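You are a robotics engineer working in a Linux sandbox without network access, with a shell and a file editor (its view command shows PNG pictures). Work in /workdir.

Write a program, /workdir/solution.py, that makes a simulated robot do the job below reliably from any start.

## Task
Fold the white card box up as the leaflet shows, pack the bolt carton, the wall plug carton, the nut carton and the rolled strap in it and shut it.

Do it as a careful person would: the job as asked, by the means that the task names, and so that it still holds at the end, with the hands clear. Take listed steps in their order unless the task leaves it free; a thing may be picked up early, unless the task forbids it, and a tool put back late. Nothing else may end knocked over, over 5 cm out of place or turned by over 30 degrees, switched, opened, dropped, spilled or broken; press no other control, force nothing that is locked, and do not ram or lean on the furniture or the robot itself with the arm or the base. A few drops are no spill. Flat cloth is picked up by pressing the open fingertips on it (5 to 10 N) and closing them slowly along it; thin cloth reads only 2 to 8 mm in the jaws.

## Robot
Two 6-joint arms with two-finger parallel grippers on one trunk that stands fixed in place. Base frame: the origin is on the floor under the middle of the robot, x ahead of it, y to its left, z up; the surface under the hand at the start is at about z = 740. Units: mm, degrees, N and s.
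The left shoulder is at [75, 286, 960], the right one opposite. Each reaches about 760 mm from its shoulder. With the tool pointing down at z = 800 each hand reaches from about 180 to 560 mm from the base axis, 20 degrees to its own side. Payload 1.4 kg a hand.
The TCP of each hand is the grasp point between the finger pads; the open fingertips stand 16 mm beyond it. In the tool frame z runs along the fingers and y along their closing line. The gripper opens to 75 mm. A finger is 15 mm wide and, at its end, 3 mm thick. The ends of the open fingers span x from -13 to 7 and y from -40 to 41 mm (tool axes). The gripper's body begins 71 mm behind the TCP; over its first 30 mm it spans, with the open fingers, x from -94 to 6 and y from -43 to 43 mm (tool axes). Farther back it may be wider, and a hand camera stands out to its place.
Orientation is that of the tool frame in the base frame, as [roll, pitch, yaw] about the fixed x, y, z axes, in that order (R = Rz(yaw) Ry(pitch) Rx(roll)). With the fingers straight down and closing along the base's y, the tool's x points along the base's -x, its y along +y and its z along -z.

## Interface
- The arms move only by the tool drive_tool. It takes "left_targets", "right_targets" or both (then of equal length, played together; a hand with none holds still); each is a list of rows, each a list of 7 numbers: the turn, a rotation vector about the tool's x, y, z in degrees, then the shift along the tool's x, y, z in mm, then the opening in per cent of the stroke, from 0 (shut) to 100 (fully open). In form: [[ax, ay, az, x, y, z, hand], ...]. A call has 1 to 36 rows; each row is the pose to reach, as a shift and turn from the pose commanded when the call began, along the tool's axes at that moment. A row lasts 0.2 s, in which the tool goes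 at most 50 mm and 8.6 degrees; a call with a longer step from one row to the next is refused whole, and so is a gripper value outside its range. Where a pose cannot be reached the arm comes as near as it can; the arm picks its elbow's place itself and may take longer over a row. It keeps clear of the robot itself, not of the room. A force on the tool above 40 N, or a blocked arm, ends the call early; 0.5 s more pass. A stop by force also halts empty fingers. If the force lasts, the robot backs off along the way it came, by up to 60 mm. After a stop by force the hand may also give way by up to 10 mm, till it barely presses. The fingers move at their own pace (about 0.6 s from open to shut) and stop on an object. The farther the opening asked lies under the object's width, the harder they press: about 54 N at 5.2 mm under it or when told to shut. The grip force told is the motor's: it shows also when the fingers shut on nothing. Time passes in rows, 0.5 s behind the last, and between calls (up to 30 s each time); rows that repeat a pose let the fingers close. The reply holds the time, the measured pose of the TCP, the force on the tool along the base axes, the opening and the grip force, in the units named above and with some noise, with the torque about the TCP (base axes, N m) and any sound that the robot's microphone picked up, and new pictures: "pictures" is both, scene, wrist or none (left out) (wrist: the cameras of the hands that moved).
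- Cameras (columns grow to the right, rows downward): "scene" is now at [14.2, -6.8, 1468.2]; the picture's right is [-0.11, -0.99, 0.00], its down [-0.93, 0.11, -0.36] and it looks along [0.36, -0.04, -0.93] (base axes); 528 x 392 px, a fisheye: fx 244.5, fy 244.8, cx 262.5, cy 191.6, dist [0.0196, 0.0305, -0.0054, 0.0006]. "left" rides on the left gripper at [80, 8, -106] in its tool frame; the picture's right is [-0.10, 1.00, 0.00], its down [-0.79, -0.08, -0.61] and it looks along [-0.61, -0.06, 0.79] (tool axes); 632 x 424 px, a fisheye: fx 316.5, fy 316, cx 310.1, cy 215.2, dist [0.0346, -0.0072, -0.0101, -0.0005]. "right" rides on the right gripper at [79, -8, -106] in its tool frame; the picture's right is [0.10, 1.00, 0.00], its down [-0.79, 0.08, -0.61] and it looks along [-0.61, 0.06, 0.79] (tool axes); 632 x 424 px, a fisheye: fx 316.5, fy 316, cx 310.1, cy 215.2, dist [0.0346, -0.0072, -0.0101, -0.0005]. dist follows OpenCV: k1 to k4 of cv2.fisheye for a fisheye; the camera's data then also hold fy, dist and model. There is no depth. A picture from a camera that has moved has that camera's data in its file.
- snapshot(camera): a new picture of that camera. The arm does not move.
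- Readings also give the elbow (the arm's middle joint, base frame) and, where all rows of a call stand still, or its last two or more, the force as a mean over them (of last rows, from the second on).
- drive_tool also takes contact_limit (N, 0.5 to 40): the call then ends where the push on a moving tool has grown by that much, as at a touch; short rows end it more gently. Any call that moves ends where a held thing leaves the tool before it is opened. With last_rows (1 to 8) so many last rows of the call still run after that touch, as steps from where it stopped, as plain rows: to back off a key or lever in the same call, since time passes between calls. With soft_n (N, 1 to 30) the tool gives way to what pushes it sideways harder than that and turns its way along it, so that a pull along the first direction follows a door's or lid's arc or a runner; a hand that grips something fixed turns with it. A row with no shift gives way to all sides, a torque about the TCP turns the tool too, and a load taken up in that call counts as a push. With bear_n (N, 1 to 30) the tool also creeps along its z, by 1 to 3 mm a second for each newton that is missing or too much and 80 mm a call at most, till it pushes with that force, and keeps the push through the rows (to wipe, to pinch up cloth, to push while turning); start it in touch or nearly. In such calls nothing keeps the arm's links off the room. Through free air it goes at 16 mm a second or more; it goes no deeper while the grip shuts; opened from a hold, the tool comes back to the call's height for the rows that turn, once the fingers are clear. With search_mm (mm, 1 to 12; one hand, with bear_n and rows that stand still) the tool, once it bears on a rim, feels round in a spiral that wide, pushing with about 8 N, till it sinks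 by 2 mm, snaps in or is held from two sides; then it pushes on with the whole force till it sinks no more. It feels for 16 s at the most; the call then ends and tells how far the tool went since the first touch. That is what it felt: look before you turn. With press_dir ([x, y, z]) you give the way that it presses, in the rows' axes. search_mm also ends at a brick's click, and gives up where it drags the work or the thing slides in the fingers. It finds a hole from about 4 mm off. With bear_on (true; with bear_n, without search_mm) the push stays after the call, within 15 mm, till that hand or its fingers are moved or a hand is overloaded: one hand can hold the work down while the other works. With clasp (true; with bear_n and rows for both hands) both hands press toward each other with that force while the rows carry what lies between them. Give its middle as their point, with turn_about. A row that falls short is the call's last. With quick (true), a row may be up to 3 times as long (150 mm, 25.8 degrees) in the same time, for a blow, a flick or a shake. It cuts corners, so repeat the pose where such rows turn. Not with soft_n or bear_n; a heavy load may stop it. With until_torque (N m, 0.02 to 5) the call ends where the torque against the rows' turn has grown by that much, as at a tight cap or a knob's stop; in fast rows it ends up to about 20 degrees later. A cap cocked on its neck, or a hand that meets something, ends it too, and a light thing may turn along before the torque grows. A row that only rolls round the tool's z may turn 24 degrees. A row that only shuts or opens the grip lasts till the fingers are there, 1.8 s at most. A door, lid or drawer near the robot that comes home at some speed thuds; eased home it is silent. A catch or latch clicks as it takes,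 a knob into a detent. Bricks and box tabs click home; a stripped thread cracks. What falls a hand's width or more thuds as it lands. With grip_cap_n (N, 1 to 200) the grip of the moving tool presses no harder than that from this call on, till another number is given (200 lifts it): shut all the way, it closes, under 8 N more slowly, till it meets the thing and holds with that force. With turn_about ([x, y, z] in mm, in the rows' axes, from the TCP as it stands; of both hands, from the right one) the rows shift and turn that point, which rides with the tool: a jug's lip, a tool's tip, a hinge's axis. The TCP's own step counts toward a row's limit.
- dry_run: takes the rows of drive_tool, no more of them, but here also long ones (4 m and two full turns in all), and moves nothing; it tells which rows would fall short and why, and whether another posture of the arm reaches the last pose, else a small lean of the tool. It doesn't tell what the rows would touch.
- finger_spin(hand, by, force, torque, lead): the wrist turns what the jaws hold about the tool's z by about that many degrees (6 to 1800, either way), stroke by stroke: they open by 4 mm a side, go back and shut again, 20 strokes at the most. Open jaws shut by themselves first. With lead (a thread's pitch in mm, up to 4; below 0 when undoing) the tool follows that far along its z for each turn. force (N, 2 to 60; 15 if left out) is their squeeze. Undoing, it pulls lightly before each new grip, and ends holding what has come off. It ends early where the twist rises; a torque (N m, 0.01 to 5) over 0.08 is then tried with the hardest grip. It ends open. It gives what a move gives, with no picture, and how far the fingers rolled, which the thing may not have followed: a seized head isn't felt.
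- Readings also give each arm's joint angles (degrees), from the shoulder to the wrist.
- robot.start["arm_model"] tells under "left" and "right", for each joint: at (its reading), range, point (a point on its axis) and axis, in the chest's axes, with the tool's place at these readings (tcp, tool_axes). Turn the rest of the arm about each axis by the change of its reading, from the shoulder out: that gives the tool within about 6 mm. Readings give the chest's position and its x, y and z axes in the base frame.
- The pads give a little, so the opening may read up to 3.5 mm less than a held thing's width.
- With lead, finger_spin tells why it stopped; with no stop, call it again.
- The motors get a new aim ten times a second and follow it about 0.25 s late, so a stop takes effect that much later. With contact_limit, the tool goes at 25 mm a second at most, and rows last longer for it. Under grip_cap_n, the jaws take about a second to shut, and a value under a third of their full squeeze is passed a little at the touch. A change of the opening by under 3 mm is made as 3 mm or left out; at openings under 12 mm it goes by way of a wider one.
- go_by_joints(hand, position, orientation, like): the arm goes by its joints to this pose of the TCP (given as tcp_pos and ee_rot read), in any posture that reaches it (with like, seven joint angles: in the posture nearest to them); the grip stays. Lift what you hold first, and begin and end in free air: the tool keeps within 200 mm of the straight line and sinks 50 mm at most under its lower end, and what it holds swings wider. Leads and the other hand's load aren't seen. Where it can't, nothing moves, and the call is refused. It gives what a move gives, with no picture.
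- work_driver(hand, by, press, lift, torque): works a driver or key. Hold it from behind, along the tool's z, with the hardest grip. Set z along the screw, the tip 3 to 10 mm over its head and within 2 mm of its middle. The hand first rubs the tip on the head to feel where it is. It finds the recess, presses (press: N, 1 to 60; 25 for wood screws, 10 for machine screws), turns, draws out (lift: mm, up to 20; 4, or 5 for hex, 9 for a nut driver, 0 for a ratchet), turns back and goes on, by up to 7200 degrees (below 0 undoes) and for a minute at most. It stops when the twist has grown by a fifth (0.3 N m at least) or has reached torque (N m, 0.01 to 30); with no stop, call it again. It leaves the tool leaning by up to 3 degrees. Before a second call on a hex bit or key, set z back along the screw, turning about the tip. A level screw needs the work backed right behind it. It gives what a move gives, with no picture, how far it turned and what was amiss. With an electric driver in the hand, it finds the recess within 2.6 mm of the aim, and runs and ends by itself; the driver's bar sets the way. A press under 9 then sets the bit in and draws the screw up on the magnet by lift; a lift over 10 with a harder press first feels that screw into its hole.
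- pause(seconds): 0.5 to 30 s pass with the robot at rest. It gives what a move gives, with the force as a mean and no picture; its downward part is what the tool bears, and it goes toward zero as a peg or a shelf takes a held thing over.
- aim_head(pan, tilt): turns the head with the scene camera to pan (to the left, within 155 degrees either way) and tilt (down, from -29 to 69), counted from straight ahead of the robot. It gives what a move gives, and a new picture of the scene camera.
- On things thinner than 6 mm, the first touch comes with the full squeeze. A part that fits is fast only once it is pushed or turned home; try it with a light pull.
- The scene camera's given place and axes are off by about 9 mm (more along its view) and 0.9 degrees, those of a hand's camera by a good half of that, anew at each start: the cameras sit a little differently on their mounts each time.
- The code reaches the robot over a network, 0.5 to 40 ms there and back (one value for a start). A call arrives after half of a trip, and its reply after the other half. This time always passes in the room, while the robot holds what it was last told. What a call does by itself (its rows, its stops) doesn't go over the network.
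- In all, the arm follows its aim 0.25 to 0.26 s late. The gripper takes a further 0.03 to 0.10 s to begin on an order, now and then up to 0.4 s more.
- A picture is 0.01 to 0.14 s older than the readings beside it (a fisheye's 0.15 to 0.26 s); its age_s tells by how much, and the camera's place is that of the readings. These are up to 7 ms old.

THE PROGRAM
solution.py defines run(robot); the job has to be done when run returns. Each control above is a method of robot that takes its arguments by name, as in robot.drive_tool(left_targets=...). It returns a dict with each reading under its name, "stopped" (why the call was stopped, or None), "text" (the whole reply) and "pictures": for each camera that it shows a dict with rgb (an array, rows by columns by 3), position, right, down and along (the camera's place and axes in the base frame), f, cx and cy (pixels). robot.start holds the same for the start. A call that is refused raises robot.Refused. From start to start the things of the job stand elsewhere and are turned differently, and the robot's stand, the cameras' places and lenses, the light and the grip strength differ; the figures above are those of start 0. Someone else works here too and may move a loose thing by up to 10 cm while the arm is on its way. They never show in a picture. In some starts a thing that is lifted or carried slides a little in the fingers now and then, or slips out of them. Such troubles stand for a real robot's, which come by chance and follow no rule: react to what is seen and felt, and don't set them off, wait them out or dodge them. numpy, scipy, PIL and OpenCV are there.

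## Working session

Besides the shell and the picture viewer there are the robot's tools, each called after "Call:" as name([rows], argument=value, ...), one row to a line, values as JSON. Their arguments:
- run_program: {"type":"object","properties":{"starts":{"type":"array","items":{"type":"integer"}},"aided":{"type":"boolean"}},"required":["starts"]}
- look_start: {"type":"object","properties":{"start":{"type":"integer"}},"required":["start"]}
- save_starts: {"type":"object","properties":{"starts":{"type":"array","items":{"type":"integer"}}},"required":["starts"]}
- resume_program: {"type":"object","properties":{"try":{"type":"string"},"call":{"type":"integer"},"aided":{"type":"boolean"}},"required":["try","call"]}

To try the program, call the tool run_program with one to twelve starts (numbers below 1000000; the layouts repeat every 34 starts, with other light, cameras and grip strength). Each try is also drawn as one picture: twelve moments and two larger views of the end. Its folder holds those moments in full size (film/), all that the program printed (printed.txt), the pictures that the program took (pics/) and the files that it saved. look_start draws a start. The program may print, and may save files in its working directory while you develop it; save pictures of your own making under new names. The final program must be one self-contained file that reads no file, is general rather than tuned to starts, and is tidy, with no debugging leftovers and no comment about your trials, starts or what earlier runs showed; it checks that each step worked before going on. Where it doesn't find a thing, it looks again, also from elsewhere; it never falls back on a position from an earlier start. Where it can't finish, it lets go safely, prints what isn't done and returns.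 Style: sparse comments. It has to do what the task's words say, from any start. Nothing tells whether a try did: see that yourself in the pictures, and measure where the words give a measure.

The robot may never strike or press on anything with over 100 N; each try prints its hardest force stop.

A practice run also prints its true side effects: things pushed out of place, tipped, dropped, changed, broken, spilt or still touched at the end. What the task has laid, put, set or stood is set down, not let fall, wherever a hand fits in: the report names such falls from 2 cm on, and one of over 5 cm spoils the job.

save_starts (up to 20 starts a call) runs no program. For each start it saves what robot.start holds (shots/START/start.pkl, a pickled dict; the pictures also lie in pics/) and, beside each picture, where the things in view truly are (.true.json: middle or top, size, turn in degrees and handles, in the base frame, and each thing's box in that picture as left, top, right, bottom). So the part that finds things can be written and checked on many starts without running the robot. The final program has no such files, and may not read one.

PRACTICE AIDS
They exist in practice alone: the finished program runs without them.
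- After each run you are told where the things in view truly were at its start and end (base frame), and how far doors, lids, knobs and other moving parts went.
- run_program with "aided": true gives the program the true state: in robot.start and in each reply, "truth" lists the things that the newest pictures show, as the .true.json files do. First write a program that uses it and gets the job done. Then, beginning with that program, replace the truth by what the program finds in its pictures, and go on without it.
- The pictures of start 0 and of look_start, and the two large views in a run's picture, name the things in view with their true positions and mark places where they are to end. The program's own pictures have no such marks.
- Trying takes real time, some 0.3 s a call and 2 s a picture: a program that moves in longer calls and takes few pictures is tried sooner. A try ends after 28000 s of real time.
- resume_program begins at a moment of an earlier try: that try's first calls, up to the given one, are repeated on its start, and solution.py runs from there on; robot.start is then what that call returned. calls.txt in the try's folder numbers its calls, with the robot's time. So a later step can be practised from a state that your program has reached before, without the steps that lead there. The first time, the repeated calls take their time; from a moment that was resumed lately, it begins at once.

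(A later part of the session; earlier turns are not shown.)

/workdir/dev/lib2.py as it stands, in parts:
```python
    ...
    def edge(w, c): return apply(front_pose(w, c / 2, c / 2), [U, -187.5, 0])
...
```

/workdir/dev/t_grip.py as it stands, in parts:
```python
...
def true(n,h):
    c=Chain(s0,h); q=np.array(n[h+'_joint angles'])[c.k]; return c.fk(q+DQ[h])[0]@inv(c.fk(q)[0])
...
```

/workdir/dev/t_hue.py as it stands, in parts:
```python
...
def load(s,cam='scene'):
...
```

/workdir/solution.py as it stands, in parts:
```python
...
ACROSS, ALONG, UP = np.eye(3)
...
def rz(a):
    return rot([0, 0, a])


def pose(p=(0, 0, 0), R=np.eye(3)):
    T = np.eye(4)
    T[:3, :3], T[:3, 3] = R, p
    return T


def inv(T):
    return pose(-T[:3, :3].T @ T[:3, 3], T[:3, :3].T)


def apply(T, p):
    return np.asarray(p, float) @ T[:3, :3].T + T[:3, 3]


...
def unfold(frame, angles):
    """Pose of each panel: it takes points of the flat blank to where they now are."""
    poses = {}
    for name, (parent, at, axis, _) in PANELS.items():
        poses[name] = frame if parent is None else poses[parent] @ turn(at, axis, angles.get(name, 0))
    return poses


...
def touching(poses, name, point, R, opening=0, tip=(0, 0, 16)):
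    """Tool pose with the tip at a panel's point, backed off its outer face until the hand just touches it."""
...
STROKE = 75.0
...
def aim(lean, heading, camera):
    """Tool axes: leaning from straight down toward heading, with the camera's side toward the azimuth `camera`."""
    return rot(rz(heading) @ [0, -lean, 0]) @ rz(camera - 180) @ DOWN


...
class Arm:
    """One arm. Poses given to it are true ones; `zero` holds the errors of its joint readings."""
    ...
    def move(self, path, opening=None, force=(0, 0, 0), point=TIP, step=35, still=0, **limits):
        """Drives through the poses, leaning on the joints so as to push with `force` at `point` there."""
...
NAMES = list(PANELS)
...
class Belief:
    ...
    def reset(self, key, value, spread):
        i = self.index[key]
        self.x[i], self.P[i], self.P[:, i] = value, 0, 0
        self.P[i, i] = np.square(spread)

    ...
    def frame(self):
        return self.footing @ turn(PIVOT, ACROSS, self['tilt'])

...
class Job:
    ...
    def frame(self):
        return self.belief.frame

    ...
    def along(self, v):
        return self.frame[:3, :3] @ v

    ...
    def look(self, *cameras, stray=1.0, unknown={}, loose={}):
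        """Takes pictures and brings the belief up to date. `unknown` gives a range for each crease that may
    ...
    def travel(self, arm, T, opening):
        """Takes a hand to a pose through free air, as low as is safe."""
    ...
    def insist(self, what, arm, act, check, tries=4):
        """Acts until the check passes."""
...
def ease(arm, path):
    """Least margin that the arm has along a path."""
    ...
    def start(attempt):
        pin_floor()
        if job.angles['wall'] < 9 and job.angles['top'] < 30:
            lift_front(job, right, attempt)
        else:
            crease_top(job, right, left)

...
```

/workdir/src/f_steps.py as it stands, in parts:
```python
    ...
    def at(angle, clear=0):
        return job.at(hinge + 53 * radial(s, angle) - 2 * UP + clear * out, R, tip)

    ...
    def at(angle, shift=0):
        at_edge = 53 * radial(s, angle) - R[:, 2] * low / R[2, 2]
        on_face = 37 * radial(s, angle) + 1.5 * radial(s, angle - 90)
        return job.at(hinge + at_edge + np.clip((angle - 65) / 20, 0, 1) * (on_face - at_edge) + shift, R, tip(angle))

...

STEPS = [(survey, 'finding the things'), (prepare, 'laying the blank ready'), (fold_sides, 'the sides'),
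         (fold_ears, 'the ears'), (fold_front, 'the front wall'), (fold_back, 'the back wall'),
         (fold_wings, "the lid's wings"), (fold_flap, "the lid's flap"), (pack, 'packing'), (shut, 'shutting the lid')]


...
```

View /workdir/pics/packed.png

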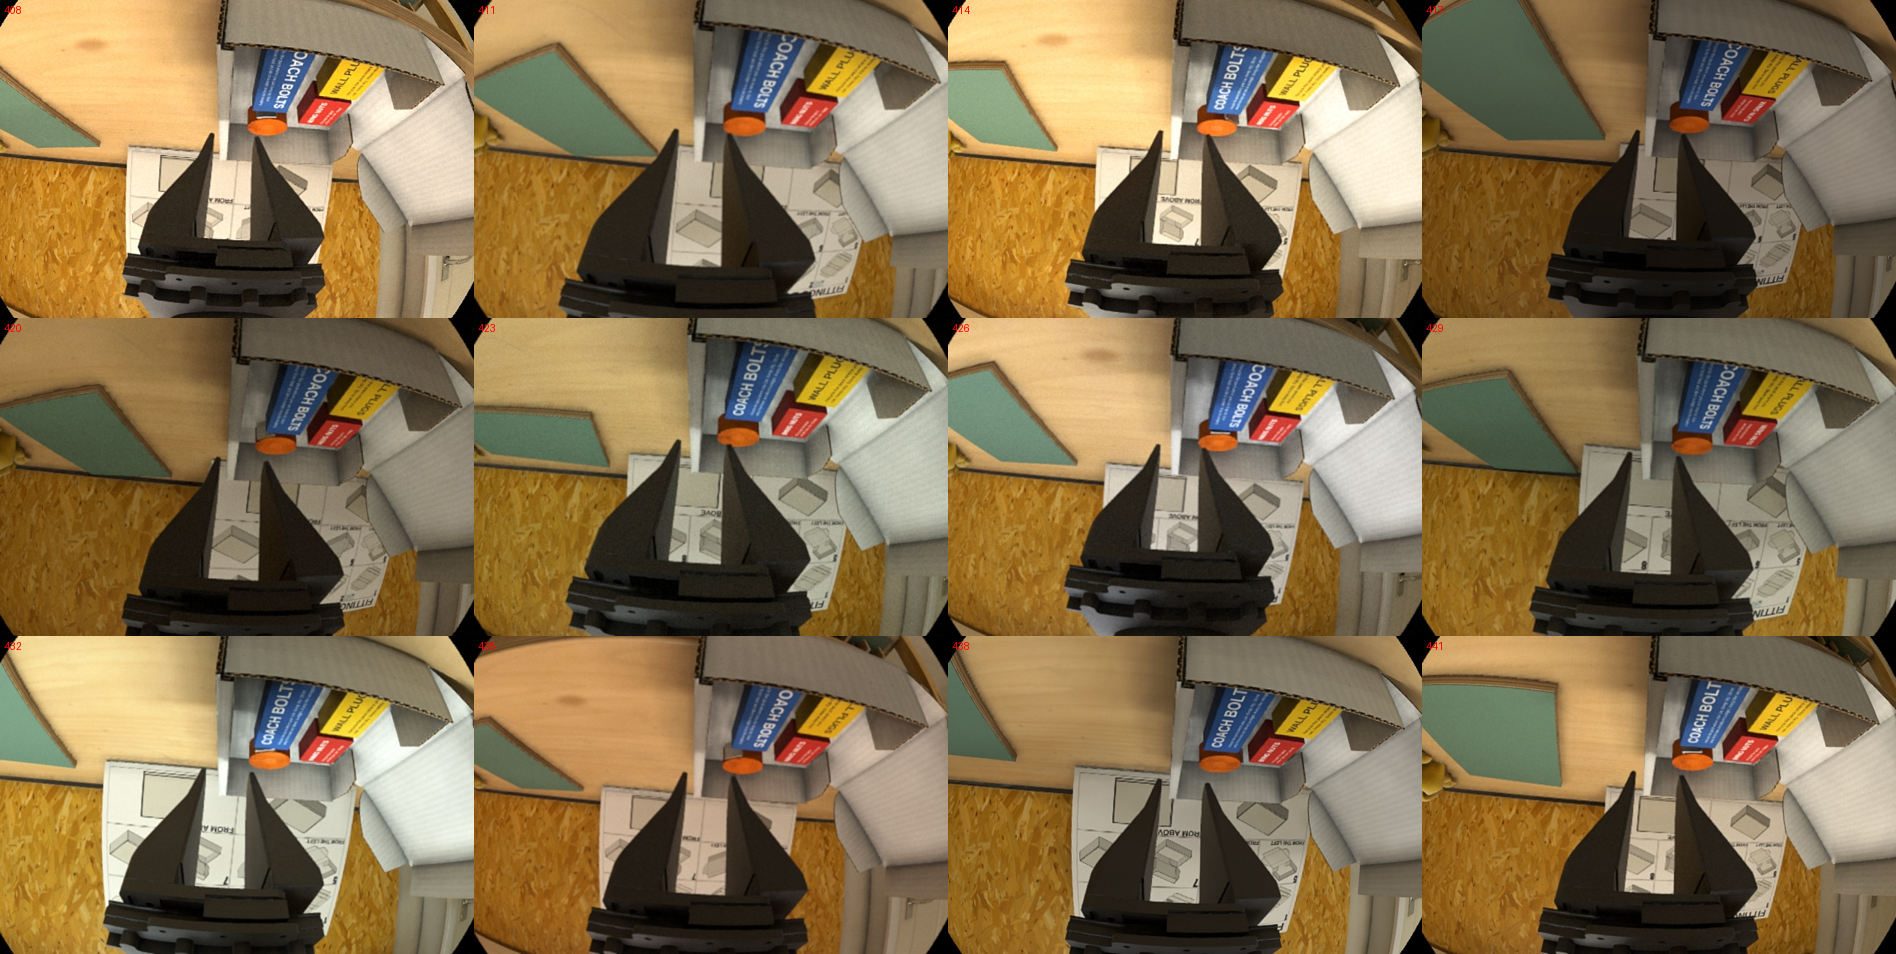

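View /workdir/pics/last.png

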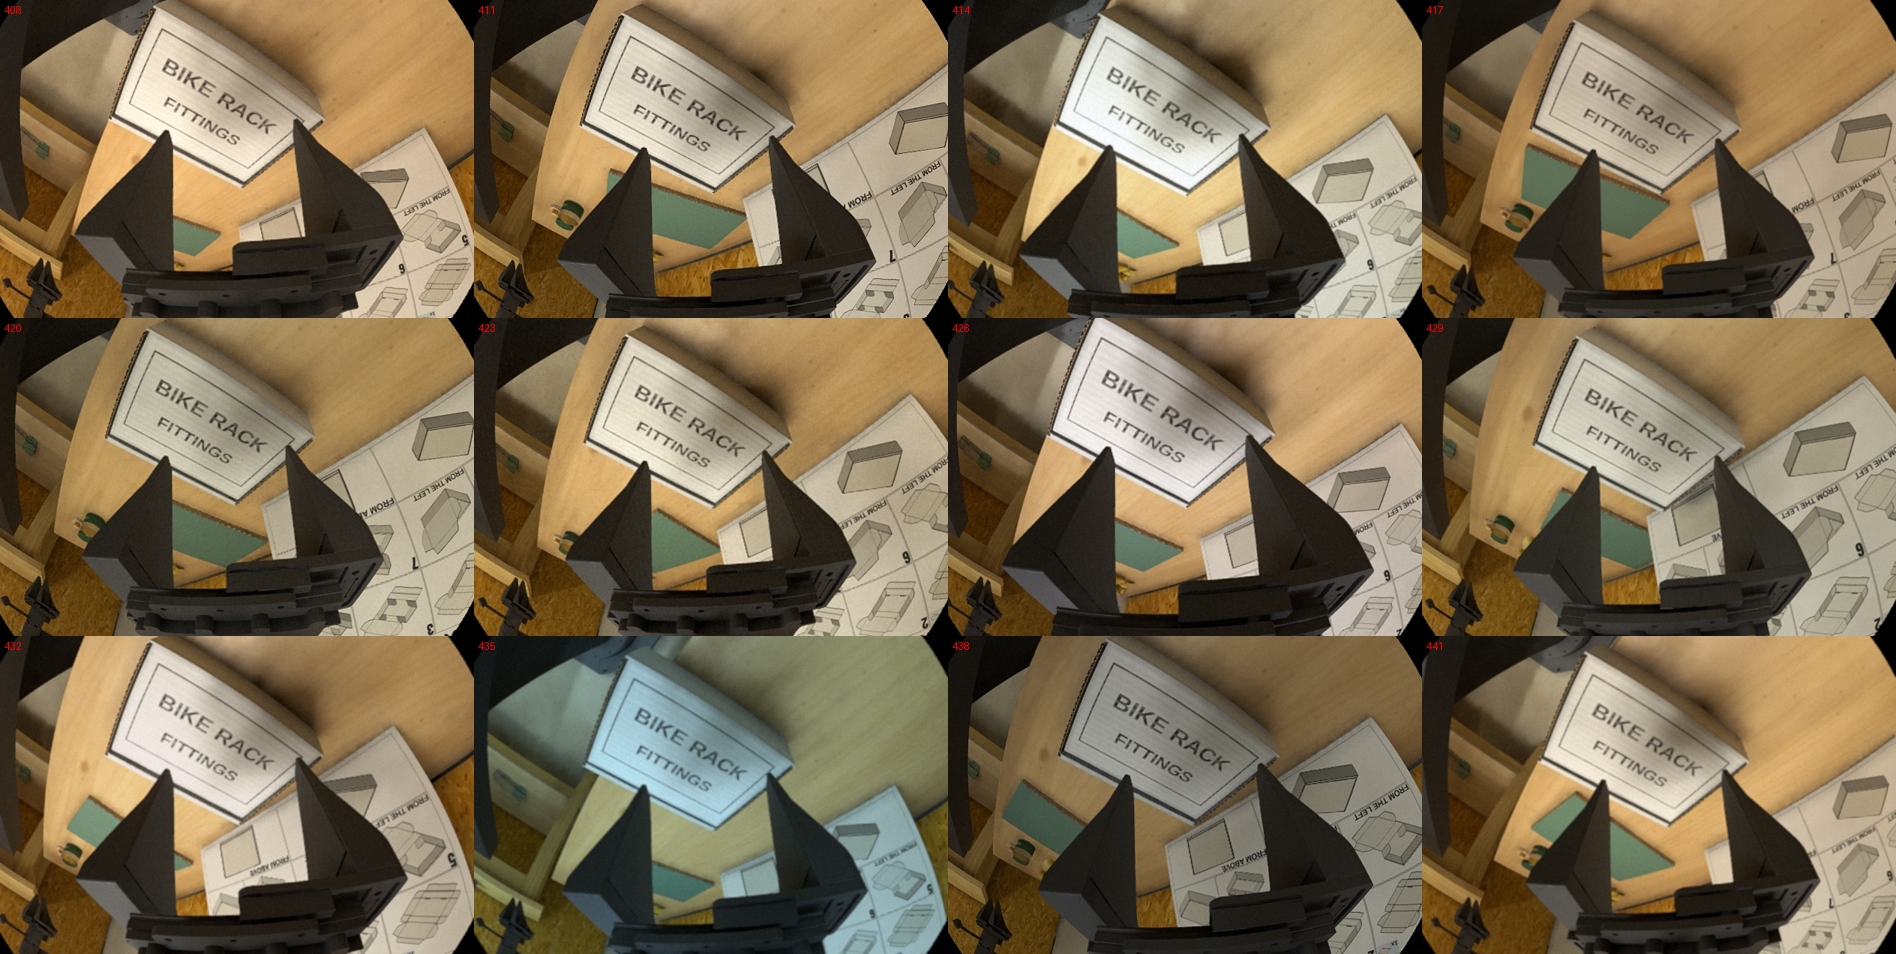

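```bash
cd /workdir && ls shots | head -80 | tr '\n' ' '; echo; ls shots/27 shots/27/pics 2>/dev/null; python3 - <<'EOF'
import json,glob
f=sorted(glob.glob('shots/27/**/*.true.json',recursive=True)); print(f)
print(json.dumps(json.load(open(f[-1])))[:600])
EOF
cat dev/mk.sh; grep -h -i "edge" runs/110_start333/notes.txt runs/10[89]_start*/notes.txt | head -8 | cut -c1-200; sed -n 1,60p dev/fake.py
```

```text
0 1 10 1000 1001 1002 1003 1004 1005 1006 1007 1008 1009 1010 1011 1012 1013 1014 1015 1016 1017 1018 1019 1020 1021 1022 1023 1024 1025 1026 1027 1028 1029 1030 1031 1032 1033 1034 1035 1036 1037 1038 1039 1040 1041 1042 1043 1044 1045 1046 1047 1048 1049 1050 1051 1052 1053 1054 1055 1056 1057 1058 1059 11 12 13 14 15 16 17 18 19 2 20 21 22 23 24 25 26 
shots/27:
pics
start.pkl

shots/27/pics:
000_left.json
000_left.png
000_left.true.json
000_right.json
000_right.png
000_right.true.json
000_scene.json
000_scene.png
000_scene.true.json
['shots/27/pics/000_left.true.json', 'shots/27/pics/000_right.true.json', 'shots/27/pics/000_scene.true.json']
{"time_s": 0.0, "things": [{"name": "white card box", "centre": [509.0, 89.0, 741.0], "size": [203.0, 153.0, 3.0], "yaw": 15.0, "tilt": 0, "foot_top_z": [740.0, 743.0], "box": [172, 264, 222, 302]}, {"name": "bolt carton", "centre": [707.0, -224.0, 763.0], "size": [112.0, 36.0, 22.0], "yaw": -81.0, "tilt": 0, "foot_top_z": [752.0, 774.0], "box": [251, 216, 280, 234]}, {"name": "white card box inside", "top": [509.0, 90.0, 743.0], "size": [176.0, 116.0], "yaw": 15.0}, {"name": "wall plug carton", "centre": [638.0, -255.0, 763.0], "size": [75.0, 40.0, 22.0], "yaw": -81.0, "tilt": 0, "foot_top_z"
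#!/bin/sh
# mk.sh [until] [run step] : development build
cd /workdir; cat src/?_*.py dev/hooks.py > solution.py
echo "UNTIL = '$1'" >> solution.py
if [ -n "$2" ]; then r=$(basename $(ls -d runs/$2* | head -1)); echo "RESUME = ('$r', '$3')" >> solution.py; python3 -c "
import pickle; print('resume', '$r', pickle.load(open('runs/$r/state.pkl','rb'))['$3'][0])"; else echo "RESUME = None" >> solution.py; fi
echo "WATCH = '$4'" >> solution.py; python3 -c "import solution"
"""Kinematic stand-in for the robot: fake.py layouts... ; checks reach and clearances offline."""
import sys,pickle,os,inspect,numpy as np
sys.path.insert(0,'/workdir')
import solution as S
from scipy.spatial.transform import Rotation as Rot
if os.environ.get('TRUE'): S.SOFT[:]=0; S.FLEX[:]=0
LY=pickle.load(open('/workdir/dev/layouts.pkl','rb'))
class Fake:
    class Refused(Exception): pass
    def __init__(s,n=0):
        s.start=pickle.load(open(f'/workdir/shots/{n}/start.pkl','rb')); s.r=dict(s.start); s.r['text']=''; s.r['pictures']={}; s.r['stopped']=None
        s.ch={h:S.Chain(s.start,h) for h in S.HANDS}; s.q={h:s.ch[h].at for h in S.HANDS}; s.cmd={h:S.read_pose(s.r,h) for h in S.HANDS}
    def drive_tool(s,**k):
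        for h in S.HANDS:
            rows=k.get(h+'_targets')
            if not rows: continue
            assert len(rows)<=36,len(rows)
            A=s.cmd[h]
            for w in rows:
                T=A@S.pose(w[3:6],S.rot(w[:3])); s.q[h],e=s.ch[h].ik(T,s.q[h])
            s.cmd[h]=T; s.r=dict(s.r); g=w[6]*.75; at=S.where()
            s.r[h+'_opening']=9 if 2<g<7 else 22 if 'carry' in at and round(g)==15 else g
            s.r[h+'_tcp_pos']=T[:3,3]; s.r[h+'_ee_rot']=Rot.from_matrix(T[:3,:3]).as_euler('xyz',degrees=True); s.r[h+'_joint angles']=np.insert(s.q[h],2,0)
        return s.r
    def __getattr__(s,n): return lambda **k:s.r
def after(name,effect):
    f=getattr(S,name)
    def dev_g(job,*a,**k):
        r=f(job,*a,**k); effect(job,*a); return r
    setattr(S,name,dev_g)
def put(job,**k):
    for n,v in k.items(): job.belief[n.replace('_',' ')]=v
after('lift_side',lambda j,a,s,*_: put(j,**{'near_side' if s<0 else 'far_side':24}))
after('bend_side',lambda j,a,s,*_: put(j,**{'near_side' if s<0 else 'far_side':84}))
after('fold_ear',lambda j,a,s,t,side,ear: put(j,**{ear:88}))
after('lift_front',lambda j,*_: put(j,wall=15)); after('crease_top',lambda j,*_: put(j,top=55,wall=13))
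after('lock_tabs',lambda j,*_: setattr(j,'clicks',j.clicks+2))
after('fold_wing',lambda j,a,s,w,*_: put(j,**{w:85})); after('bend_flap',lambda j,*_: put(j,back=32,lid=25,flap=56)); after('tuck_flap',lambda j,*_: put(j,lid=80,flap=92)); after('press_lid',lambda j,*_: put(j,lid=92,flap=88)); _pl=S.press_lid; S.press_lid=lambda *a: _pl(*a) or True
S.Job.look=lambda *a,**k:None; S.Job.view=lambda *a:None; S.Belief.fit_fingers=lambda *a:None; S.Job.spot=lambda *a:True
after('roll_front',lambda j,*_: put(j,top=72,inner=106)); S.take_stock=lambda job:None
def survey(job):
    t=LY[N]; b=t['white card box']; job.belief['box']=[*b['centre'][:2],b['yaw']]
    for a in job.arms: job.park(a)
    job.edge=t['edge'] or 210; job.board=S.pose([*t['fittings board']['centre'][:2],752],S.rz(t['fittings board']['yaw']))
    for k in S.ITEMS: job.items[k]=S.pose([*t[k]['centre'][:2],752],S.rz(t[k]['yaw']))
S.STEPS[0]=(survey,''); S.RESUME=None; S.UNTIL=''; S.save=lambda:None
if __name__=='__main__':
    for N in map(int,sys.argv[1:]):
        os.makedirs(f'/tmp/fk/{N}',exist_ok=True); os.chdir(f'/tmp/fk/{N}'); print('layout',N,LY[N]['edge'],end=': ')
        S.run(Fake(N)); W={}
        for l in open('notes.txt'):
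            if 'LOW' in l:
                k=tuple(l.split()[3:5]); v=np.array(l.split('[')[2].split(']')[0].split(),float); W[k]=np.minimum(W.get(k,v),v)
            elif 'FAILED' in l: print(l[:200],end='')
        for k,v in W.items(): print('  ',*k,*[f'{n}={x:.0f}' for n,x,m in zip('elbow gap limit plate block'.split(),v,[30,15,1,4,3]) if x<m],flush=True)
```

```bash
cd /workdir && python3 - <<'EOF'
import pickle, numpy as np, sys
sys.path.insert(0,'.')
import solution as S
LY=pickle.load(open('dev/layouts.pkl','rb'))
by={}
for n,t in (LY.items() if isinstance(LY,dict) else enumerate(LY)):
    b=t['fittings board']; o=S.apply(S.pose([*b['centre'][:2],0],S.rz(b['yaw'])),S.BOARD)
    by.setdefault(t['edge'],[]).append((n,int(o[:,1].max())))
for k,v in by.items(): print(k,v)
class J: pass
job=J(); job.now=dict(pickle.load(open('shots/27/start.pkl','rb')))
arms=[S.Arm(job,h) for h in S.HANDS]
F=S.pose([425,175,740],S.rz(4))
poses=S.unfold(F,{n:90 for n in S.NAMES[1:]})
for arm in arms:
  for lean,head,cam in ((20,0,90),(25,0,90),(20,0,270),(25,20,270),(25,30,270),(30,45,270),(15,0,270)):
    R=F[:3,:3]@S.aim(lean,head,cam)
    T=S.touching(poses,'near side',[-101.5-20,0,0],R)
    path=[S.pose([-20,0,70])@T,S.pose([-20,0,0])@T,T,S.pose([60,0,0])@T]
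    print(arm.h,lean,head,cam,round(S.ease(arm,path),1),S.apply(S.inv(F)@T,S.TIP).round(1))
EOF
```

```text
310.0 [(0, -127), (1, 40), (5, -110), (6, -100), (8, 3), (11, -43), (18, -76), (19, -133), (20, -43), (25, -16), (26, 47), (28, -123), (29, -183), (31, -45), (33, 20)]
260.0 [(2, 12), (3, 45), (4, -103), (7, -43), (9, 49), (12, 16), (13, -36), (14, -42), (15, -43), (17, -89), (22, 6), (23, -57)]
210.0 [(10, -53), (21, -18), (24, -99), (30, -73), (32, -153)]
360.0 [(16, -163), (27, -124)]
left 20 0 90 32.3 [-105.7   -0.    21.5]
left 25 0 90 28.9 [-105.5    0.    21.5]
left 20 0 270 -99 [-105.7   -0.    21.5]
left 25 20 270 -99 [-105.7   -0.    21.5]
left 25 30 270 -99 [-105.9   -0.    21.5]
left 30 45 270 -99 [-106.    -0.    21.5]
left 15 0 270 -99 [-105.9   -0.    21.5]
right 20 0 90 -99 [-105.7   -0.    21.5]
right 25 0 90 -99 [-105.5    0.    21.5]
right 20 0 270 -99 [-105.7   -0.    21.5]
right 25 20 270 11.8 [-105.7   -0.    21.5]
right 25 30 270 19.5 [-105.9   -0.    21.5]
right 30 45 270 36.3 [-106.    -0.    21.5]
right 15 0 270 -99 [-105.9   -0.    21.5]
```

```bash
cd /workdir && cp solution.py dev/good_111.py && python3 - <<'EOF'
p='src/f_steps.py'
s=open(p).read()
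old='''STEPS = [(survey, 'finding the things'), (prepare, 'laying the blank ready'), (fold_sides, 'the sides'),
         (fold_ears, 'the ears'), (fold_front, 'the front wall'), (fold_back, 'the back wall'),
         (fold_wings, "the lid's wings"), (fold_flap, "the lid's flap"), (pack, 'packing'), (shut, 'shutting the lid')]
'''
new='''def slide_in(job):
    """Pushes the shut box back where it overhangs the bench's edge."""
    left = job.left

    def overhang():
        return job.edge + 102 - job.frame[0, 3]

    def push(_):
        inward, way = job.along(ACROSS), overhang() + 10
        T = touching(unfold(job.frame, job.angles), 'near side', [-120, 0, 0], job.frame[:3, :3] @ aim(20, 0, 90))
        job.travel(left, pose(-20 * inward) @ T, 0)
        job.belief.reset('box', job.belief['box'] + [*(way * inward[:2]), 0], [6, 4, 3])
        left.move([pose(d * inward) @ T for d in (0, way, way, way - 20)], step=10, still=1)

    def check():
        job.travel(left, job.at([-60, 70, 150], aim(10, -90, 130)), STROKE)
        job.look('left', 'scene', stray=3)
        return overhang() < 15
    if overhang() >= 15:
        job.insist('the box overhangs the bench', left, push, check, 2)


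STEPS = [(survey, 'finding the things'), (prepare, 'laying the blank ready'), (fold_sides, 'the sides'),
         (fold_ears, 'the ears'), (fold_front, 'the front wall'), (fold_back, 'the back wall'),
         (fold_wings, "the lid's wings"), (fold_flap, "the lid's flap"), (pack, 'packing'), (shut, 'shutting the lid'),
         (slide_in, "sliding the box in from the bench's edge")]
'''
assert s.count(old)==1
open(p,'w').write(s.replace(old,new))
EOF
sh dev/mk.sh && python3 dev/fake.py 16 27 2>&1 | cut -c1-160 | tail -30; tail -8 /tmp/fk/27/notes.txt | cut -c1-160; cat src/?_*.py > solution.py && python3 -c "import solution" && awk 'length>120' solution.py | wc -l; md5sum solution.py
```

```text
layout 16 360.0: all steps done
   pull<carry<pack right block=-4
layout 27 360.0: all steps done
   pull<carry<pack right block=-4
[210]   LOW elbow/gap/limit/plate/block pull<carry<pack right [ 77.8 509.4  33.   66.    0.7] [ 5.8 40.  99.8 29.8 90.1 85. ]
[224]   LOW elbow/gap/limit/plate/block pull<carry<pack right [ 70.  510.   31.7  66.   -1.8] [-0.7 58.6 72.5 23.3 88.1 85.1]
[225]   LOW elbow/gap/limit/plate/block pull<carry<pack right [ 72.8 510.   33.8  66.   -2.5] [ -1.   34.  118.4   4.   87.6  82.8]
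[239]   LOW elbow/gap/limit/plate/block pull<carry<pack right [ 61.5 510.   30.8  66.   -3.4] [ 1.8 68.1 62.8 11.1 87.2 85.7]
[240]   LOW elbow/gap/limit/plate/block pull<carry<pack right [ 63.1 510.   33.2  66.   -4.4] [ -2.3  34.1 131.9 -22.6  84.4  80.8]
[253] == shut clock 0.0
[277] DONE
[277] == slide_in clock 0.0
0
be183403ca8d4752c3b001bc5c037a73  solution.py
```

Call:
run_program(starts=[443,446,449,452,455,458,461,464,467,469,470,473], aided=false)

```text
start 443: the program ran to its end; ended at 881 s after 412 calls; force stops 0; side effects: none; picture: runs/112_start443/film.png
truly, at the start (base frame, mm): white card box middle [439.0, 238.0, 741.0], turned 1.0 degrees; bolt carton middle [625.0, -117.0, 763.0], turned -106.0 degrees; white card box inside top [439.0, 240.0, 743.0], turned 1.0 degrees; wall plug carton middle [550.0, -117.0, 763.0], turned -106.0 degrees; nut carton middle [494.0, -49.0, 763.0], turned -106.0 degrees; rolled strap middle [415.0, -104.0, 763.0], turned -106.0 degrees; white card box left front ear middle [313.0, 133.0, 741.0], turned to -0.0 degrees (shut 90.0, open 0.0); white card box left side middle [311.0, 236.0, 741.0], turned to -0.0 degrees (shut 90.0, open 0.0); wax tin middle [420.0, -265.0, 761.0], turned -90.0 degrees; fittings board middle [524.0, -89.0, 746.0], turned -106.0 degrees; white card box inner wall middle [442.0, 75.0, 741.0], turned to -0.0 degrees (shut 90.0, open 0.0); white card box front wall middle [441.0, 135.0, 741.0], turned to -0.0 degrees (shut 90.0, open 0.0); white card box left back ear middle [310.0, 338.0, 741.0], turned to 0.0 degrees (shut 90.0, open 0.0); white card box wall top middle [442.0, 105.0, 741.0], turned to -0.0 degrees (shut 90.0, open 0.0); wax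 pad middle [380.0, -338.0, 750.0], turned -90.0 degrees; white card box back wall middle [438.0, 341.0, 741.0], turned to -0.0 degrees (shut 90.0, open 0.0)
truly, at the end (base frame, mm): wax tin lid middle [420.0, -410.0, 746.0], turned -90.0 degrees; wax pad middle [380.0, -338.0, 750.0], turned -90.0 degrees; white card box back wall middle [412.0, 239.0, 768.0], turned to 88.2 degrees (shut 90.0, open 0.0); wax tin middle [420.0, -265.0, 761.0], turned -90.0 degrees; white card box left lid wing middle [320.0, 159.0, 772.0], turned to 88.0 degrees (shut 90.0, open 0.0); white card box lid middle [417.0, 168.0, 792.0], turned to 93.8 degrees (shut 90.0, open 0.0); white card box left side middle [316.0, 155.0, 768.0], turned to 89.6 degrees (shut 90.0, open 0.0); duster middle [620.0, -346.0, 762.0], its own corners [[696.0, -424.0, 741.0], [727.0, -312.0, 743.0], [573.0, -288.0, 741.0], [548.0, -479.0, 741.0]], 28% lying open; white card box right side middle [519.0, 169.0, 768.0], turned to 89.6 degrees (shut 90.0, open 0.0)
truly, parts that move: white card box left front ear turns from 90 (shut) to 0 (open) degrees: -0 at the start, -8.7 to 151.2 on the way, 89.6 at the end; white card box left side turns from 90 (shut) to 0 (open) degrees: -0 at the start, -0 to 138.9 on the way, 89.6 at the end; white card box inner wall turns from 90 (shut) to 0 (open) degrees: -0 at the start, -0 to 109.6 on the way, 95.7 at the end; white card box front wall turns from 90 (shut) to 0 (open) degrees: -0 at the start, -4 to 90.6 on the way, 89.5 at the end; white card box left back ear turns from 90 (shut) to 0 (open) degrees: 0 at the start, -8.7 to 152.1 on the way, 90.4 at the end; white card box wall top turns from 90 (shut) to 0 (open) degrees: -0 at the start, -0.1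 to 91.5 on the way, 83.4 at the end; white card box back wall turns from 90 (shut) to 0 (open) degrees: -0 at the start, -1.4 to 90.5 on the way, 88.2 at the end; white card box left lid wing turns from 90 (shut) to 0 (open) degrees: 0 at the start, 0 to 144.6 on the way, 88 at the end

start 446: the program ran to its end; ended at 822 s after 380 calls; force stops 0; side effects: none; picture: runs/112_start446/film.png
truly, at the start (base frame, mm): white card box middle [415.0, 117.0, 741.0], turned 2.0 degrees; bolt carton middle [552.0, -265.0, 763.0], turned -107.0 degrees; white card box inside top [414.0, 119.0, 743.0], turned 2.0 degrees; wall plug carton middle [476.0, -264.0, 763.0], turned -107.0 degrees; nut carton middle [422.0, -195.0, 763.0], turned -107.0 degrees; rolled strap middle [342.0, -250.0, 763.0], turned -107.0 degrees; fittings board middle [451.0, -235.0, 746.0], turned -107.0 degrees; white card box left front ear middle [291.0, 9.0, 741.0], turned to -0.0 degrees (shut 90.0, open 0.0); white card box left side middle [287.0, 112.0, 741.0], turned to 0.0 degrees (shut 90.0, open 0.0); white card box inner wall middle [422.0, -45.0, 741.0], turned to -0.0 degrees (shut 90.0, open 0.0); wax tin middle [370.0, -415.0, 761.0], turned -90.0 degrees; white card box wall top middle [420.0, -16.0, 741.0], turned to -0.0 degrees (shut 90.0, open 0.0); white card box front wall middle [419.0, 14.0, 741.0], turned to -0.0 degrees (shut 90.0, open 0.0); white card box left back ear middle [282.0, 214.0, 741.0], turned to 0.0 degrees (shut 90.0, open 0.0); white card box back wall middle [410.0, 221.0, 741.0], turned to -0.0 degrees (shut 90.0, open 0.0); wax pad middle [330.0, -488.0, 750.0], turned -90.0 degrees
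truly, at the end (base frame, mm): wax pad middle [330.0, -488.0, 750.0], turned -90.0 degrees; wax tin lid middle [370.0, -560.0, 746.0], turned -90.0 degrees; wax tin middle [370.0, -415.0, 761.0], turned -90.0 degrees; white card box back wall middle [395.0, 248.0, 768.0], turned to 88.5 degrees (shut 90.0, open 0.0); duster middle [570.0, -496.0, 762.0], its own corners [[646.0, -574.0, 741.0], [677.0, -462.0, 743.0], [523.0, -438.0, 741.0], [498.0, -629.0, 741.0]], 28% lying open; fittings board middle [451.0, -235.0, 746.0], turned -107.0 degrees; white card box left lid wing middle [305.0, 165.0, 773.0], turned to 88.0 degrees (shut 90.0, open 0.0); white card box lid middle [402.0, 178.0, 793.0], turned to 92.4 degrees (shut 90.0, open 0.0); white card box left side middle [301.0, 162.0, 768.0], turned to 89.4 degrees (shut 90.0, open 0.0); white card box right side middle [504.0, 181.0, 768.0], turned to 89.4 degrees (shut 90.0, open 0.0)
truly, parts that move: white card box left front ear turns from 90 (shut) to 0 (open) degrees: -0 at the start, -12.5 to 151.9 on the way, 89.6 at the end; white card box left side turns from 90 (shut) to 0 (open) degrees: 0 at the start, 0 to 140.7 on the way, 89.4 at the end; white card box inner wall turns from 90 (shut) to 0 (open) degrees: -0 at the start, -0 to 109 on the way, 93.1 at the end; white card box wall top turns from 90 (shut) to 0 (open) degrees: -0 at the start, -0 to 97.1 on the way, 86.2 at the end; white card box front wall turns from 90 (shut) to 0 (open) degrees: -0 at the start, -5.5 to 90.5 on the way, 89.5 at the end; white card box left back ear turns from 90 (shut) to 0 (open) degrees: 0 at the start, -12.5 to 152.1 on the way, 89.8 at the end; white card box back wall turns from 90 (shut) to 0 (open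) degrees: -0 at the start, -1.3 to 90.5 on the way, 88.5 at the end; white card box lid flap turns from 90 (shut) to 0 (open) degrees: 0 at the start, -12.3 to 104.1 on the way, 87.5 at the end

start 449: the program ran to its end; ended at 821 s after 384 calls; force stops 0; side effects: none; picture: runs/112_start449/film.png
truly, at the start (base frame, mm): white card box middle [402.0, 169.0, 741.0], turned -14.0 degrees; bolt carton middle [536.0, -152.0, 763.0], turned -93.0 degrees; white card box inside top [402.0, 171.0, 743.0], turned -14.0 degrees; wall plug carton middle [462.0, -168.0, 763.0], turned -93.0 degrees; nut carton middle [393.0, -114.0, 763.0], turned -93.0 degrees; rolled strap middle [328.0, -185.0, 763.0], turned -93.0 degrees; white card box left side middle [277.0, 201.0, 741.0], turned to -0.0 degrees (shut 90.0, open 0.0); white card box front wall middle [376.0, 69.0, 741.0], turned to -0.0 degrees (shut 90.0, open 0.0); wax pad middle [330.0, -438.0, 750.0], turned -90.0 degrees; white card box back wall middle [427.0, 269.0, 741.0], turned to -0.0 degrees (shut 90.0, open 0.0); white card box left front ear middle [252.0, 102.0, 741.0], turned to -0.0 degrees (shut 90.0, open 0.0); white card box left back ear middle [303.0, 301.0, 741.0], turned to 0.0 degrees (shut 90.0, open 0.0); white card box wall top middle [368.0, 40.0, 741.0], turned to -0.0 degrees (shut 90.0, open 0.0); wax tin lid middle [370.0, -510.0, 746.0], turned -90.0 degrees; wax tin middle [370.0, -365.0, 761.0], turned -90.0 degrees; white card box inner wall middle [361.0, 12.0, 741.0], turned to -0.0 degrees (shut 90.0, open 0.0)
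truly, at the end (base frame, mm): wax tin lid middle [370.0, -510.0, 746.0], turned -90.0 degrees; wax pad middle [330.0, -438.0, 750.0], turned -90.0 degrees; wax tin middle [370.0, -365.0, 761.0], turned -90.0 degrees; duster middle [570.0, -446.0, 762.0], its own corners [[646.0, -524.0, 741.0], [677.0, -412.0, 743.0], [523.0, -388.0, 741.0], [498.0, -579.0, 741.0]], 28% lying open; white card box back wall middle [398.0, 252.0, 768.0], turned to 88.7 degrees (shut 90.0, open 0.0); white card box left lid wing middle [309.0, 168.0, 772.0], turned to 88.0 degrees (shut 90.0, open 0.0); white card box lid middle [406.0, 181.0, 792.0], turned to 93.4 degrees (shut 90.0, open 0.0); white card box left side middle [306.0, 164.0, 768.0], turned to 89.6 degrees (shut 90.0, open 0.0); fittings board middle [431.0, -146.0, 746.0], turned -93.0 degrees; white card box right side middle [508.0, 186.0, 768.0], turned to 89.6 degrees (shut 90.0, open 0.0)
truly, parts that move: white card box left side turns from 90 (shut) to 0 (open) degrees: -0 at the start, -0 to 138.8 on the way, 89.6 at the end; white card box front wall turns from 90 (shut) to 0 (open) degrees: -0 at the start, -4.2 to 90.5 on the way, 89.5 at the end; white card box back wall turns from 90 (shut) to 0 (open) degrees: -0 at the start, -1.3 to 90.5 on the way, 88.7 at the end; white card box left front ear turns from 90 (shut) to 0 (open) degrees: -0 at the start, -8.7 to 151.6 on the way, 89.6 at the end; white card box left back ear turns from 90 (shut) to 0 (open) degrees: 0 at the start, -8.6 to 151.6 on the way, 90.6 at the end; white card box wall top turns from 90 (shut) to 0 (open) degrees: -0 at the start, -0.2 to 97 on the way, 86.4 at the end; white card box inner wall turns from 90 (shut) to 0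 (open) degrees: -0 at the start, -0 to 109.5 on the way, 92.8 at the end; white card box left lid wing turns from 90 (shut) to 0 (open) degrees: 0 at the start, 0 to 147.1 on the way, 88 at the end

start 452: the program ran to its end; ended at 943 s after 439 calls; force stops 0; side effects: none; picture: runs/112_start452/film.png
truly, at the start (base frame, mm): white card box middle [343.0, 126.0, 741.0], turned 8.0 degrees; bolt carton middle [501.0, -151.0, 763.0], turned -82.0 degrees; white card box inside top [342.0, 127.0, 743.0], turned 8.0 degrees; wall plug carton middle [431.0, -182.0, 763.0], turned -82.0 degrees; nut carton middle [353.0, -143.0, 763.0], turned -82.0 degrees; rolled strap middle [303.0, -226.0, 763.0], turned -82.0 degrees; white card box left front ear middle [231.0, 6.0, 741.0], turned to -0.0 degrees (shut 90.0, open 0.0); white card box front wall middle [357.0, 24.0, 741.0], turned to -0.0 degrees (shut 90.0, open 0.0); white card box left side middle [216.0, 107.0, 741.0], turned to -0.0 degrees (shut 90.0, open 0.0); white card box wall top middle [362.0, -6.0, 741.0], turned to -0.0 degrees (shut 90.0, open 0.0); white card box inner wall middle [366.0, -35.0, 741.0], turned to -0.0 degrees (shut 90.0, open 0.0); fittings board middle [397.0, -167.0, 746.0], turned -82.0 degrees; white card box left back ear middle [201.0, 209.0, 741.0], turned to 0.0 degrees (shut 90.0, open 0.0); white card box back wall middle [328.0, 228.0, 741.0], turned to -0.0 degrees (shut 90.0, open 0.0); white card box right front ear middle [484.0, 43.0, 741.0], turned to -0.0 degrees (shut 90.0, open 0.0); wax tin middle [320.0, -365.0, 761.0], turned -90.0 degrees
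truly, at the end (base frame, mm): wax tin lid middle [320.0, -510.0, 746.0], turned -90.0 degrees; wax pad middle [280.0, -438.0, 750.0], turned -90.0 degrees; wax tin middle [320.0, -365.0, 761.0], turned -90.0 degrees; duster middle [520.0, -446.0, 762.0], its own corners [[596.0, -524.0, 741.0], [627.0, -412.0, 743.0], [473.0, -388.0, 741.0], [448.0, -579.0, 741.0]], 28% lying open; white card box back wall middle [404.0, 243.0, 768.0], turned to 88.2 degrees (shut 90.0, open 0.0); white card box left lid wing middle [314.0, 160.0, 774.0], turned to 88.0 degrees (shut 90.0, open 0.0); white card box lid middle [411.0, 173.0, 794.0], turned to 92.2 degrees (shut 90.0, open 0.0); white card box left side middle [310.0, 156.0, 768.0], turned to 89.3 degrees (shut 90.0, open 0.0); fittings board middle [397.0, -167.0, 746.0], turned -82.0 degrees; white card box right side middle [513.0, 177.0, 768.0], turned to 89.3 degrees (shut 90.0, open 0.0)
truly, parts that move: white card box left front ear turns from 90 (shut) to 0 (open) degrees: -0 at the start, -7.8 to 151.6 on the way, 89.6 at the end; white card box front wall turns from 90 (shut) to 0 (open) degrees: -0 at the start, -5.4 to 90.5 on the way, 89.5 at the end; white card box left side turns from 90 (shut) to 0 (open) degrees: -0 at the start, -0 to 138.4 on the way, 89.3 at the end; white card box wall top turns from 90 (shut) to 0 (open) degrees: -0 at the start, -0.1 to 97.2 on the way, 85.4 at the end; white card box inner wall turns from 90 (shut) to 0 (open) degrees: -0 at the start, -1.6 to 109.4 on the way, 93.8 at the end; white card box left back ear turns from 90 (shut) to 0 (open) degrees: 0 at the start, -7.7 to 152.2 on the way, 89.6 at the end; white card box back wall turns from 90 (shut) to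 0 (open) degrees: -0 at the start, -1.3 to 90.5 on the way, 88.2 at the end; white card box right front ear turns from 90 (shut) to 0 (open) degrees: -0 at the start, -13.7 to 151.3 on the way, 89.6 at the end

start 455: the program ran to its end; ended at 826 s after 381 calls; force stops 0; side effects: none; picture: runs/112_start455/film.png
truly, at the start (base frame, mm): white card box middle [405.0, 223.0, 741.0], turned 1.0 degrees; bolt carton middle [688.0, -135.0, 763.0], turned -83.0 degrees; white card box inside top [405.0, 224.0, 743.0], turned 1.0 degrees; wall plug carton middle [618.0, -164.0, 763.0], turned -83.0 degrees; nut carton middle [540.0, -123.0, 763.0], turned -83.0 degrees; rolled strap middle [489.0, -205.0, 763.0], turned -83.0 degrees; wax tin middle [370.0, -315.0, 761.0], turned -90.0 degrees; white card box left front ear middle [279.0, 118.0, 741.0], turned to -0.0 degrees (shut 90.0, open 0.0); white card box left side middle [277.0, 221.0, 741.0], turned to 0.0 degrees (shut 90.0, open 0.0); white card box front wall middle [407.0, 119.0, 741.0], turned to -0.0 degrees (shut 90.0, open 0.0); white card box wall top middle [407.0, 90.0, 741.0], turned to -0.0 degrees (shut 90.0, open 0.0); white card box inner wall middle [408.0, 60.0, 741.0], turned to -0.0 degrees (shut 90.0, open 0.0); wax pad middle [330.0, -388.0, 750.0], turned -90.0 degrees; fittings board middle [584.0, -148.0, 746.0], turned -83.0 degrees; white card box left back ear middle [276.0, 323.0, 741.0], turned to 0.0 degrees (shut 90.0, open 0.0); white card box back wall middle [404.0, 326.0, 741.0], turned to -0.0 degrees (shut 90.0, open 0.0)
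truly, at the end (base frame, mm): wax tin lid middle [370.0, -460.0, 746.0], turned -90.0 degrees; wax pad middle [330.0, -388.0, 750.0], turned -90.0 degrees; wax tin middle [370.0, -315.0, 761.0], turned -90.0 degrees; white card box back wall middle [407.0, 244.0, 768.0], turned to 88.2 degrees (shut 90.0, open 0.0); duster middle [570.0, -396.0, 762.0], its own corners [[646.0, -474.0, 741.0], [677.0, -362.0, 743.0], [523.0, -338.0, 741.0], [498.0, -529.0, 741.0]], 28% lying open; white card box left lid wing middle [316.0, 161.0, 774.0], turned to 88.0 degrees (shut 90.0, open 0.0); white card box lid middle [413.0, 173.0, 794.0], turned to 92.2 degrees (shut 90.0, open 0.0); white card box left side middle [312.0, 158.0, 768.0], turned to 89.3 degrees (shut 90.0, open 0.0); white card box right side middle [515.0, 176.0, 768.0], turned to 89.3 degrees (shut 90.0, open 0.0)
truly, parts that move: white card box left front ear turns from 90 (shut) to 0 (open) degrees: -0 at the start, -9.4 to 151.7 on the way, 89.6 at the end; white card box left side turns from 90 (shut) to 0 (open) degrees: 0 at the start, 0 to 139.2 on the way, 89.3 at the end; white card box front wall turns from 90 (shut) to 0 (open) degrees: -0 at the start, -4.1 to 90.5 on the way, 89.5 at the end; white card box wall top turns from 90 (shut) to 0 (open) degrees: -0 at the start, -0.1 to 97 on the way, 85.3 at the end; white card box inner wall turns from 90 (shut) to 0 (open) degrees: -0 at the start, -0 to 109.1 on the way, 93.9 at the end; white card box left back ear turns from 90 (shut) to 0 (open) degrees: 0 at the start, -9.4 to 152.2 on the way, 90.2 at the end; white card box back wall turns from 90 (shut) to 0 (open) degrees: -0 at the start, -1.4 to 90.5 on the way, 88.2 at the end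; white card box left lid wing turns from 90 (shut) to 0 (open) degrees: 0 at the start, -1 to 145 on the way, 88 at the end

start 458: the program ran to its end; ended at 1077 s after 503 calls; force stops 0; side effects: none; picture: runs/112_start458/film.png
truly, at the start (base frame, mm): white card box middle [516.0, -6.0, 741.0], turned 20.0 degrees; bolt carton middle [696.0, -264.0, 763.0], turned -77.0 degrees; white card box inside top [515.0, -4.0, 743.0], turned 20.0 degrees; wall plug carton middle [630.0, -300.0, 763.0], turned -77.0 degrees; nut carton middle [548.0, -268.0, 763.0], turned -77.0 degrees; rolled strap middle [506.0, -354.0, 763.0], turned -77.0 degrees; white card box left back ear middle [360.0, 47.0, 741.0], turned to 0.0 degrees (shut 90.0, open 0.0); white card box left side middle [395.0, -49.0, 741.0], turned to 0.0 degrees (shut 90.0, open 0.0); white card box left lid wing middle [336.0, 147.0, 741.0], turned to 0.0 degrees (shut 90.0, open 0.0); white card box left front ear middle [431.0, -146.0, 741.0], turned to -0.0 degrees (shut 90.0, open 0.0); white card box back wall middle [480.0, 91.0, 741.0], turned to -0.0 degrees (shut 90.0, open 0.0); white card box lid middle [447.0, 184.0, 741.0], turned to -0.0 degrees (shut 90.0, open 0.0); white card box lid flap middle [415.0, 271.0, 741.0], turned to 0.0 degrees (shut 90.0, open 0.0); wax tin middle [470.0, -465.0, 761.0], turned -90.0 degrees; white card box front wall middle [551.0, -103.0, 741.0], turned to -0.0 degrees (shut 90.0, open 0.0); white card box inner wall middle [571.0, -158.0, 741.0], turned to -0.0 degrees (shut 90.0, open 0.0)
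truly, at the end (base frame, mm): wax pad middle [430.0, -538.0, 750.0], turned -90.0 degrees; wax tin middle [470.0, -465.0, 761.0], turned -90.0 degrees; wax tin lid middle [470.0, -610.0, 746.0], turned -90.0 degrees; white card box back wall middle [457.0, 251.0, 768.0], turned to 88.4 degrees (shut 90.0, open 0.0); white card box left lid wing middle [363.0, 172.0, 773.0], turned to 88.0 degrees (shut 90.0, open 0.0); white card box left side middle [359.0, 169.0, 768.0], turned to 89.3 degrees (shut 90.0, open 0.0); white card box lid middle [461.0, 180.0, 794.0], turned to 92.3 degrees (shut 90.0, open 0.0); duster middle [670.0, -546.0, 762.0], its own corners [[746.0, -624.0, 741.0], [777.0, -512.0, 743.0], [623.0, -488.0, 741.0], [598.0, -679.0, 741.0]], 28% lying open; fittings board middle [594.0, -288.0, 746.0], turned -77.0 degrees
truly, parts that move: white card box left back ear turns from 90 (shut) to 0 (open) degrees: 0 at the start, -7 to 152.6 on the way, 90.5 at the end; white card box left side turns from 90 (shut) to 0 (open) degrees: 0 at the start, 0 to 138.1 on the way, 89.3 at the end; white card box left lid wing turns from 90 (shut) to 0 (open) degrees: 0 at the start, -1.1 to 145.6 on the way, 88 at the end; white card box left front ear turns from 90 (shut) to 0 (open) degrees: -0 at the start, -7.1 to 151.7 on the way, 89.6 at the end; white card box back wall turns from 90 (shut) to 0 (open) degrees: -0 at the start, -1.4 to 90.5 on the way, 88.4 at the end; white card box lid turns from 90 (shut) to 0 (open) degrees: -0 at the start, -3 to 92.3 on the way, 92.3 at the end; white card box lid flap turns from 90 (shut) to 0 (open) degrees: 0 at the start, -14.8 to 107.8 on the way, 87.6 at the end; white card box front wall turns from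 90 (shut) to 0 (open) degrees: -0 at the start, -4.3 to 91.1 on the way, 89.5 at the end

start 461: the program ran to its end; ended at 856 s after 394 calls; force stops 0; side effects: none; picture: runs/112_start461/film.png
truly, at the start (base frame, mm): white card box middle [483.0, 52.0, 741.0], turned -6.0 degrees; bolt carton middle [651.0, -266.0, 763.0], turned -99.0 degrees; white card box inside top [483.0, 53.0, 743.0], turned -6.0 degrees; wall plug carton middle [575.0, -275.0, 763.0], turned -99.0 degrees; nut carton middle [512.0, -215.0, 763.0], turned -99.0 degrees; rolled strap middle [440.0, -280.0, 763.0], turned -99.0 degrees; white card box left side middle [356.0, 65.0, 741.0], turned to 0.0 degrees (shut 90.0, open 0.0); white card box left front ear middle [345.0, -37.0, 741.0], turned to -0.0 degrees (shut 90.0, open 0.0); wax tin middle [420.0, -415.0, 761.0], turned -90.0 degrees; wax pad middle [380.0, -488.0, 750.0], turned -90.0 degrees; white card box left back ear middle [367.0, 167.0, 741.0], turned to 0.0 degrees (shut 90.0, open 0.0); fittings board middle [547.0, -250.0, 746.0], turned -99.0 degrees; white card box front wall middle [472.0, -51.0, 741.0], turned to -0.0 degrees (shut 90.0, open 0.0); white card box wall top middle [469.0, -81.0, 741.0], turned to -0.0 degrees (shut 90.0, open 0.0); white card box inner wall middle [465.0, -110.0, 741.0], turned to -0.0 degrees (shut 90.0, open 0.0); wax tin lid middle [420.0, -560.0, 746.0], turned -90.0 degrees
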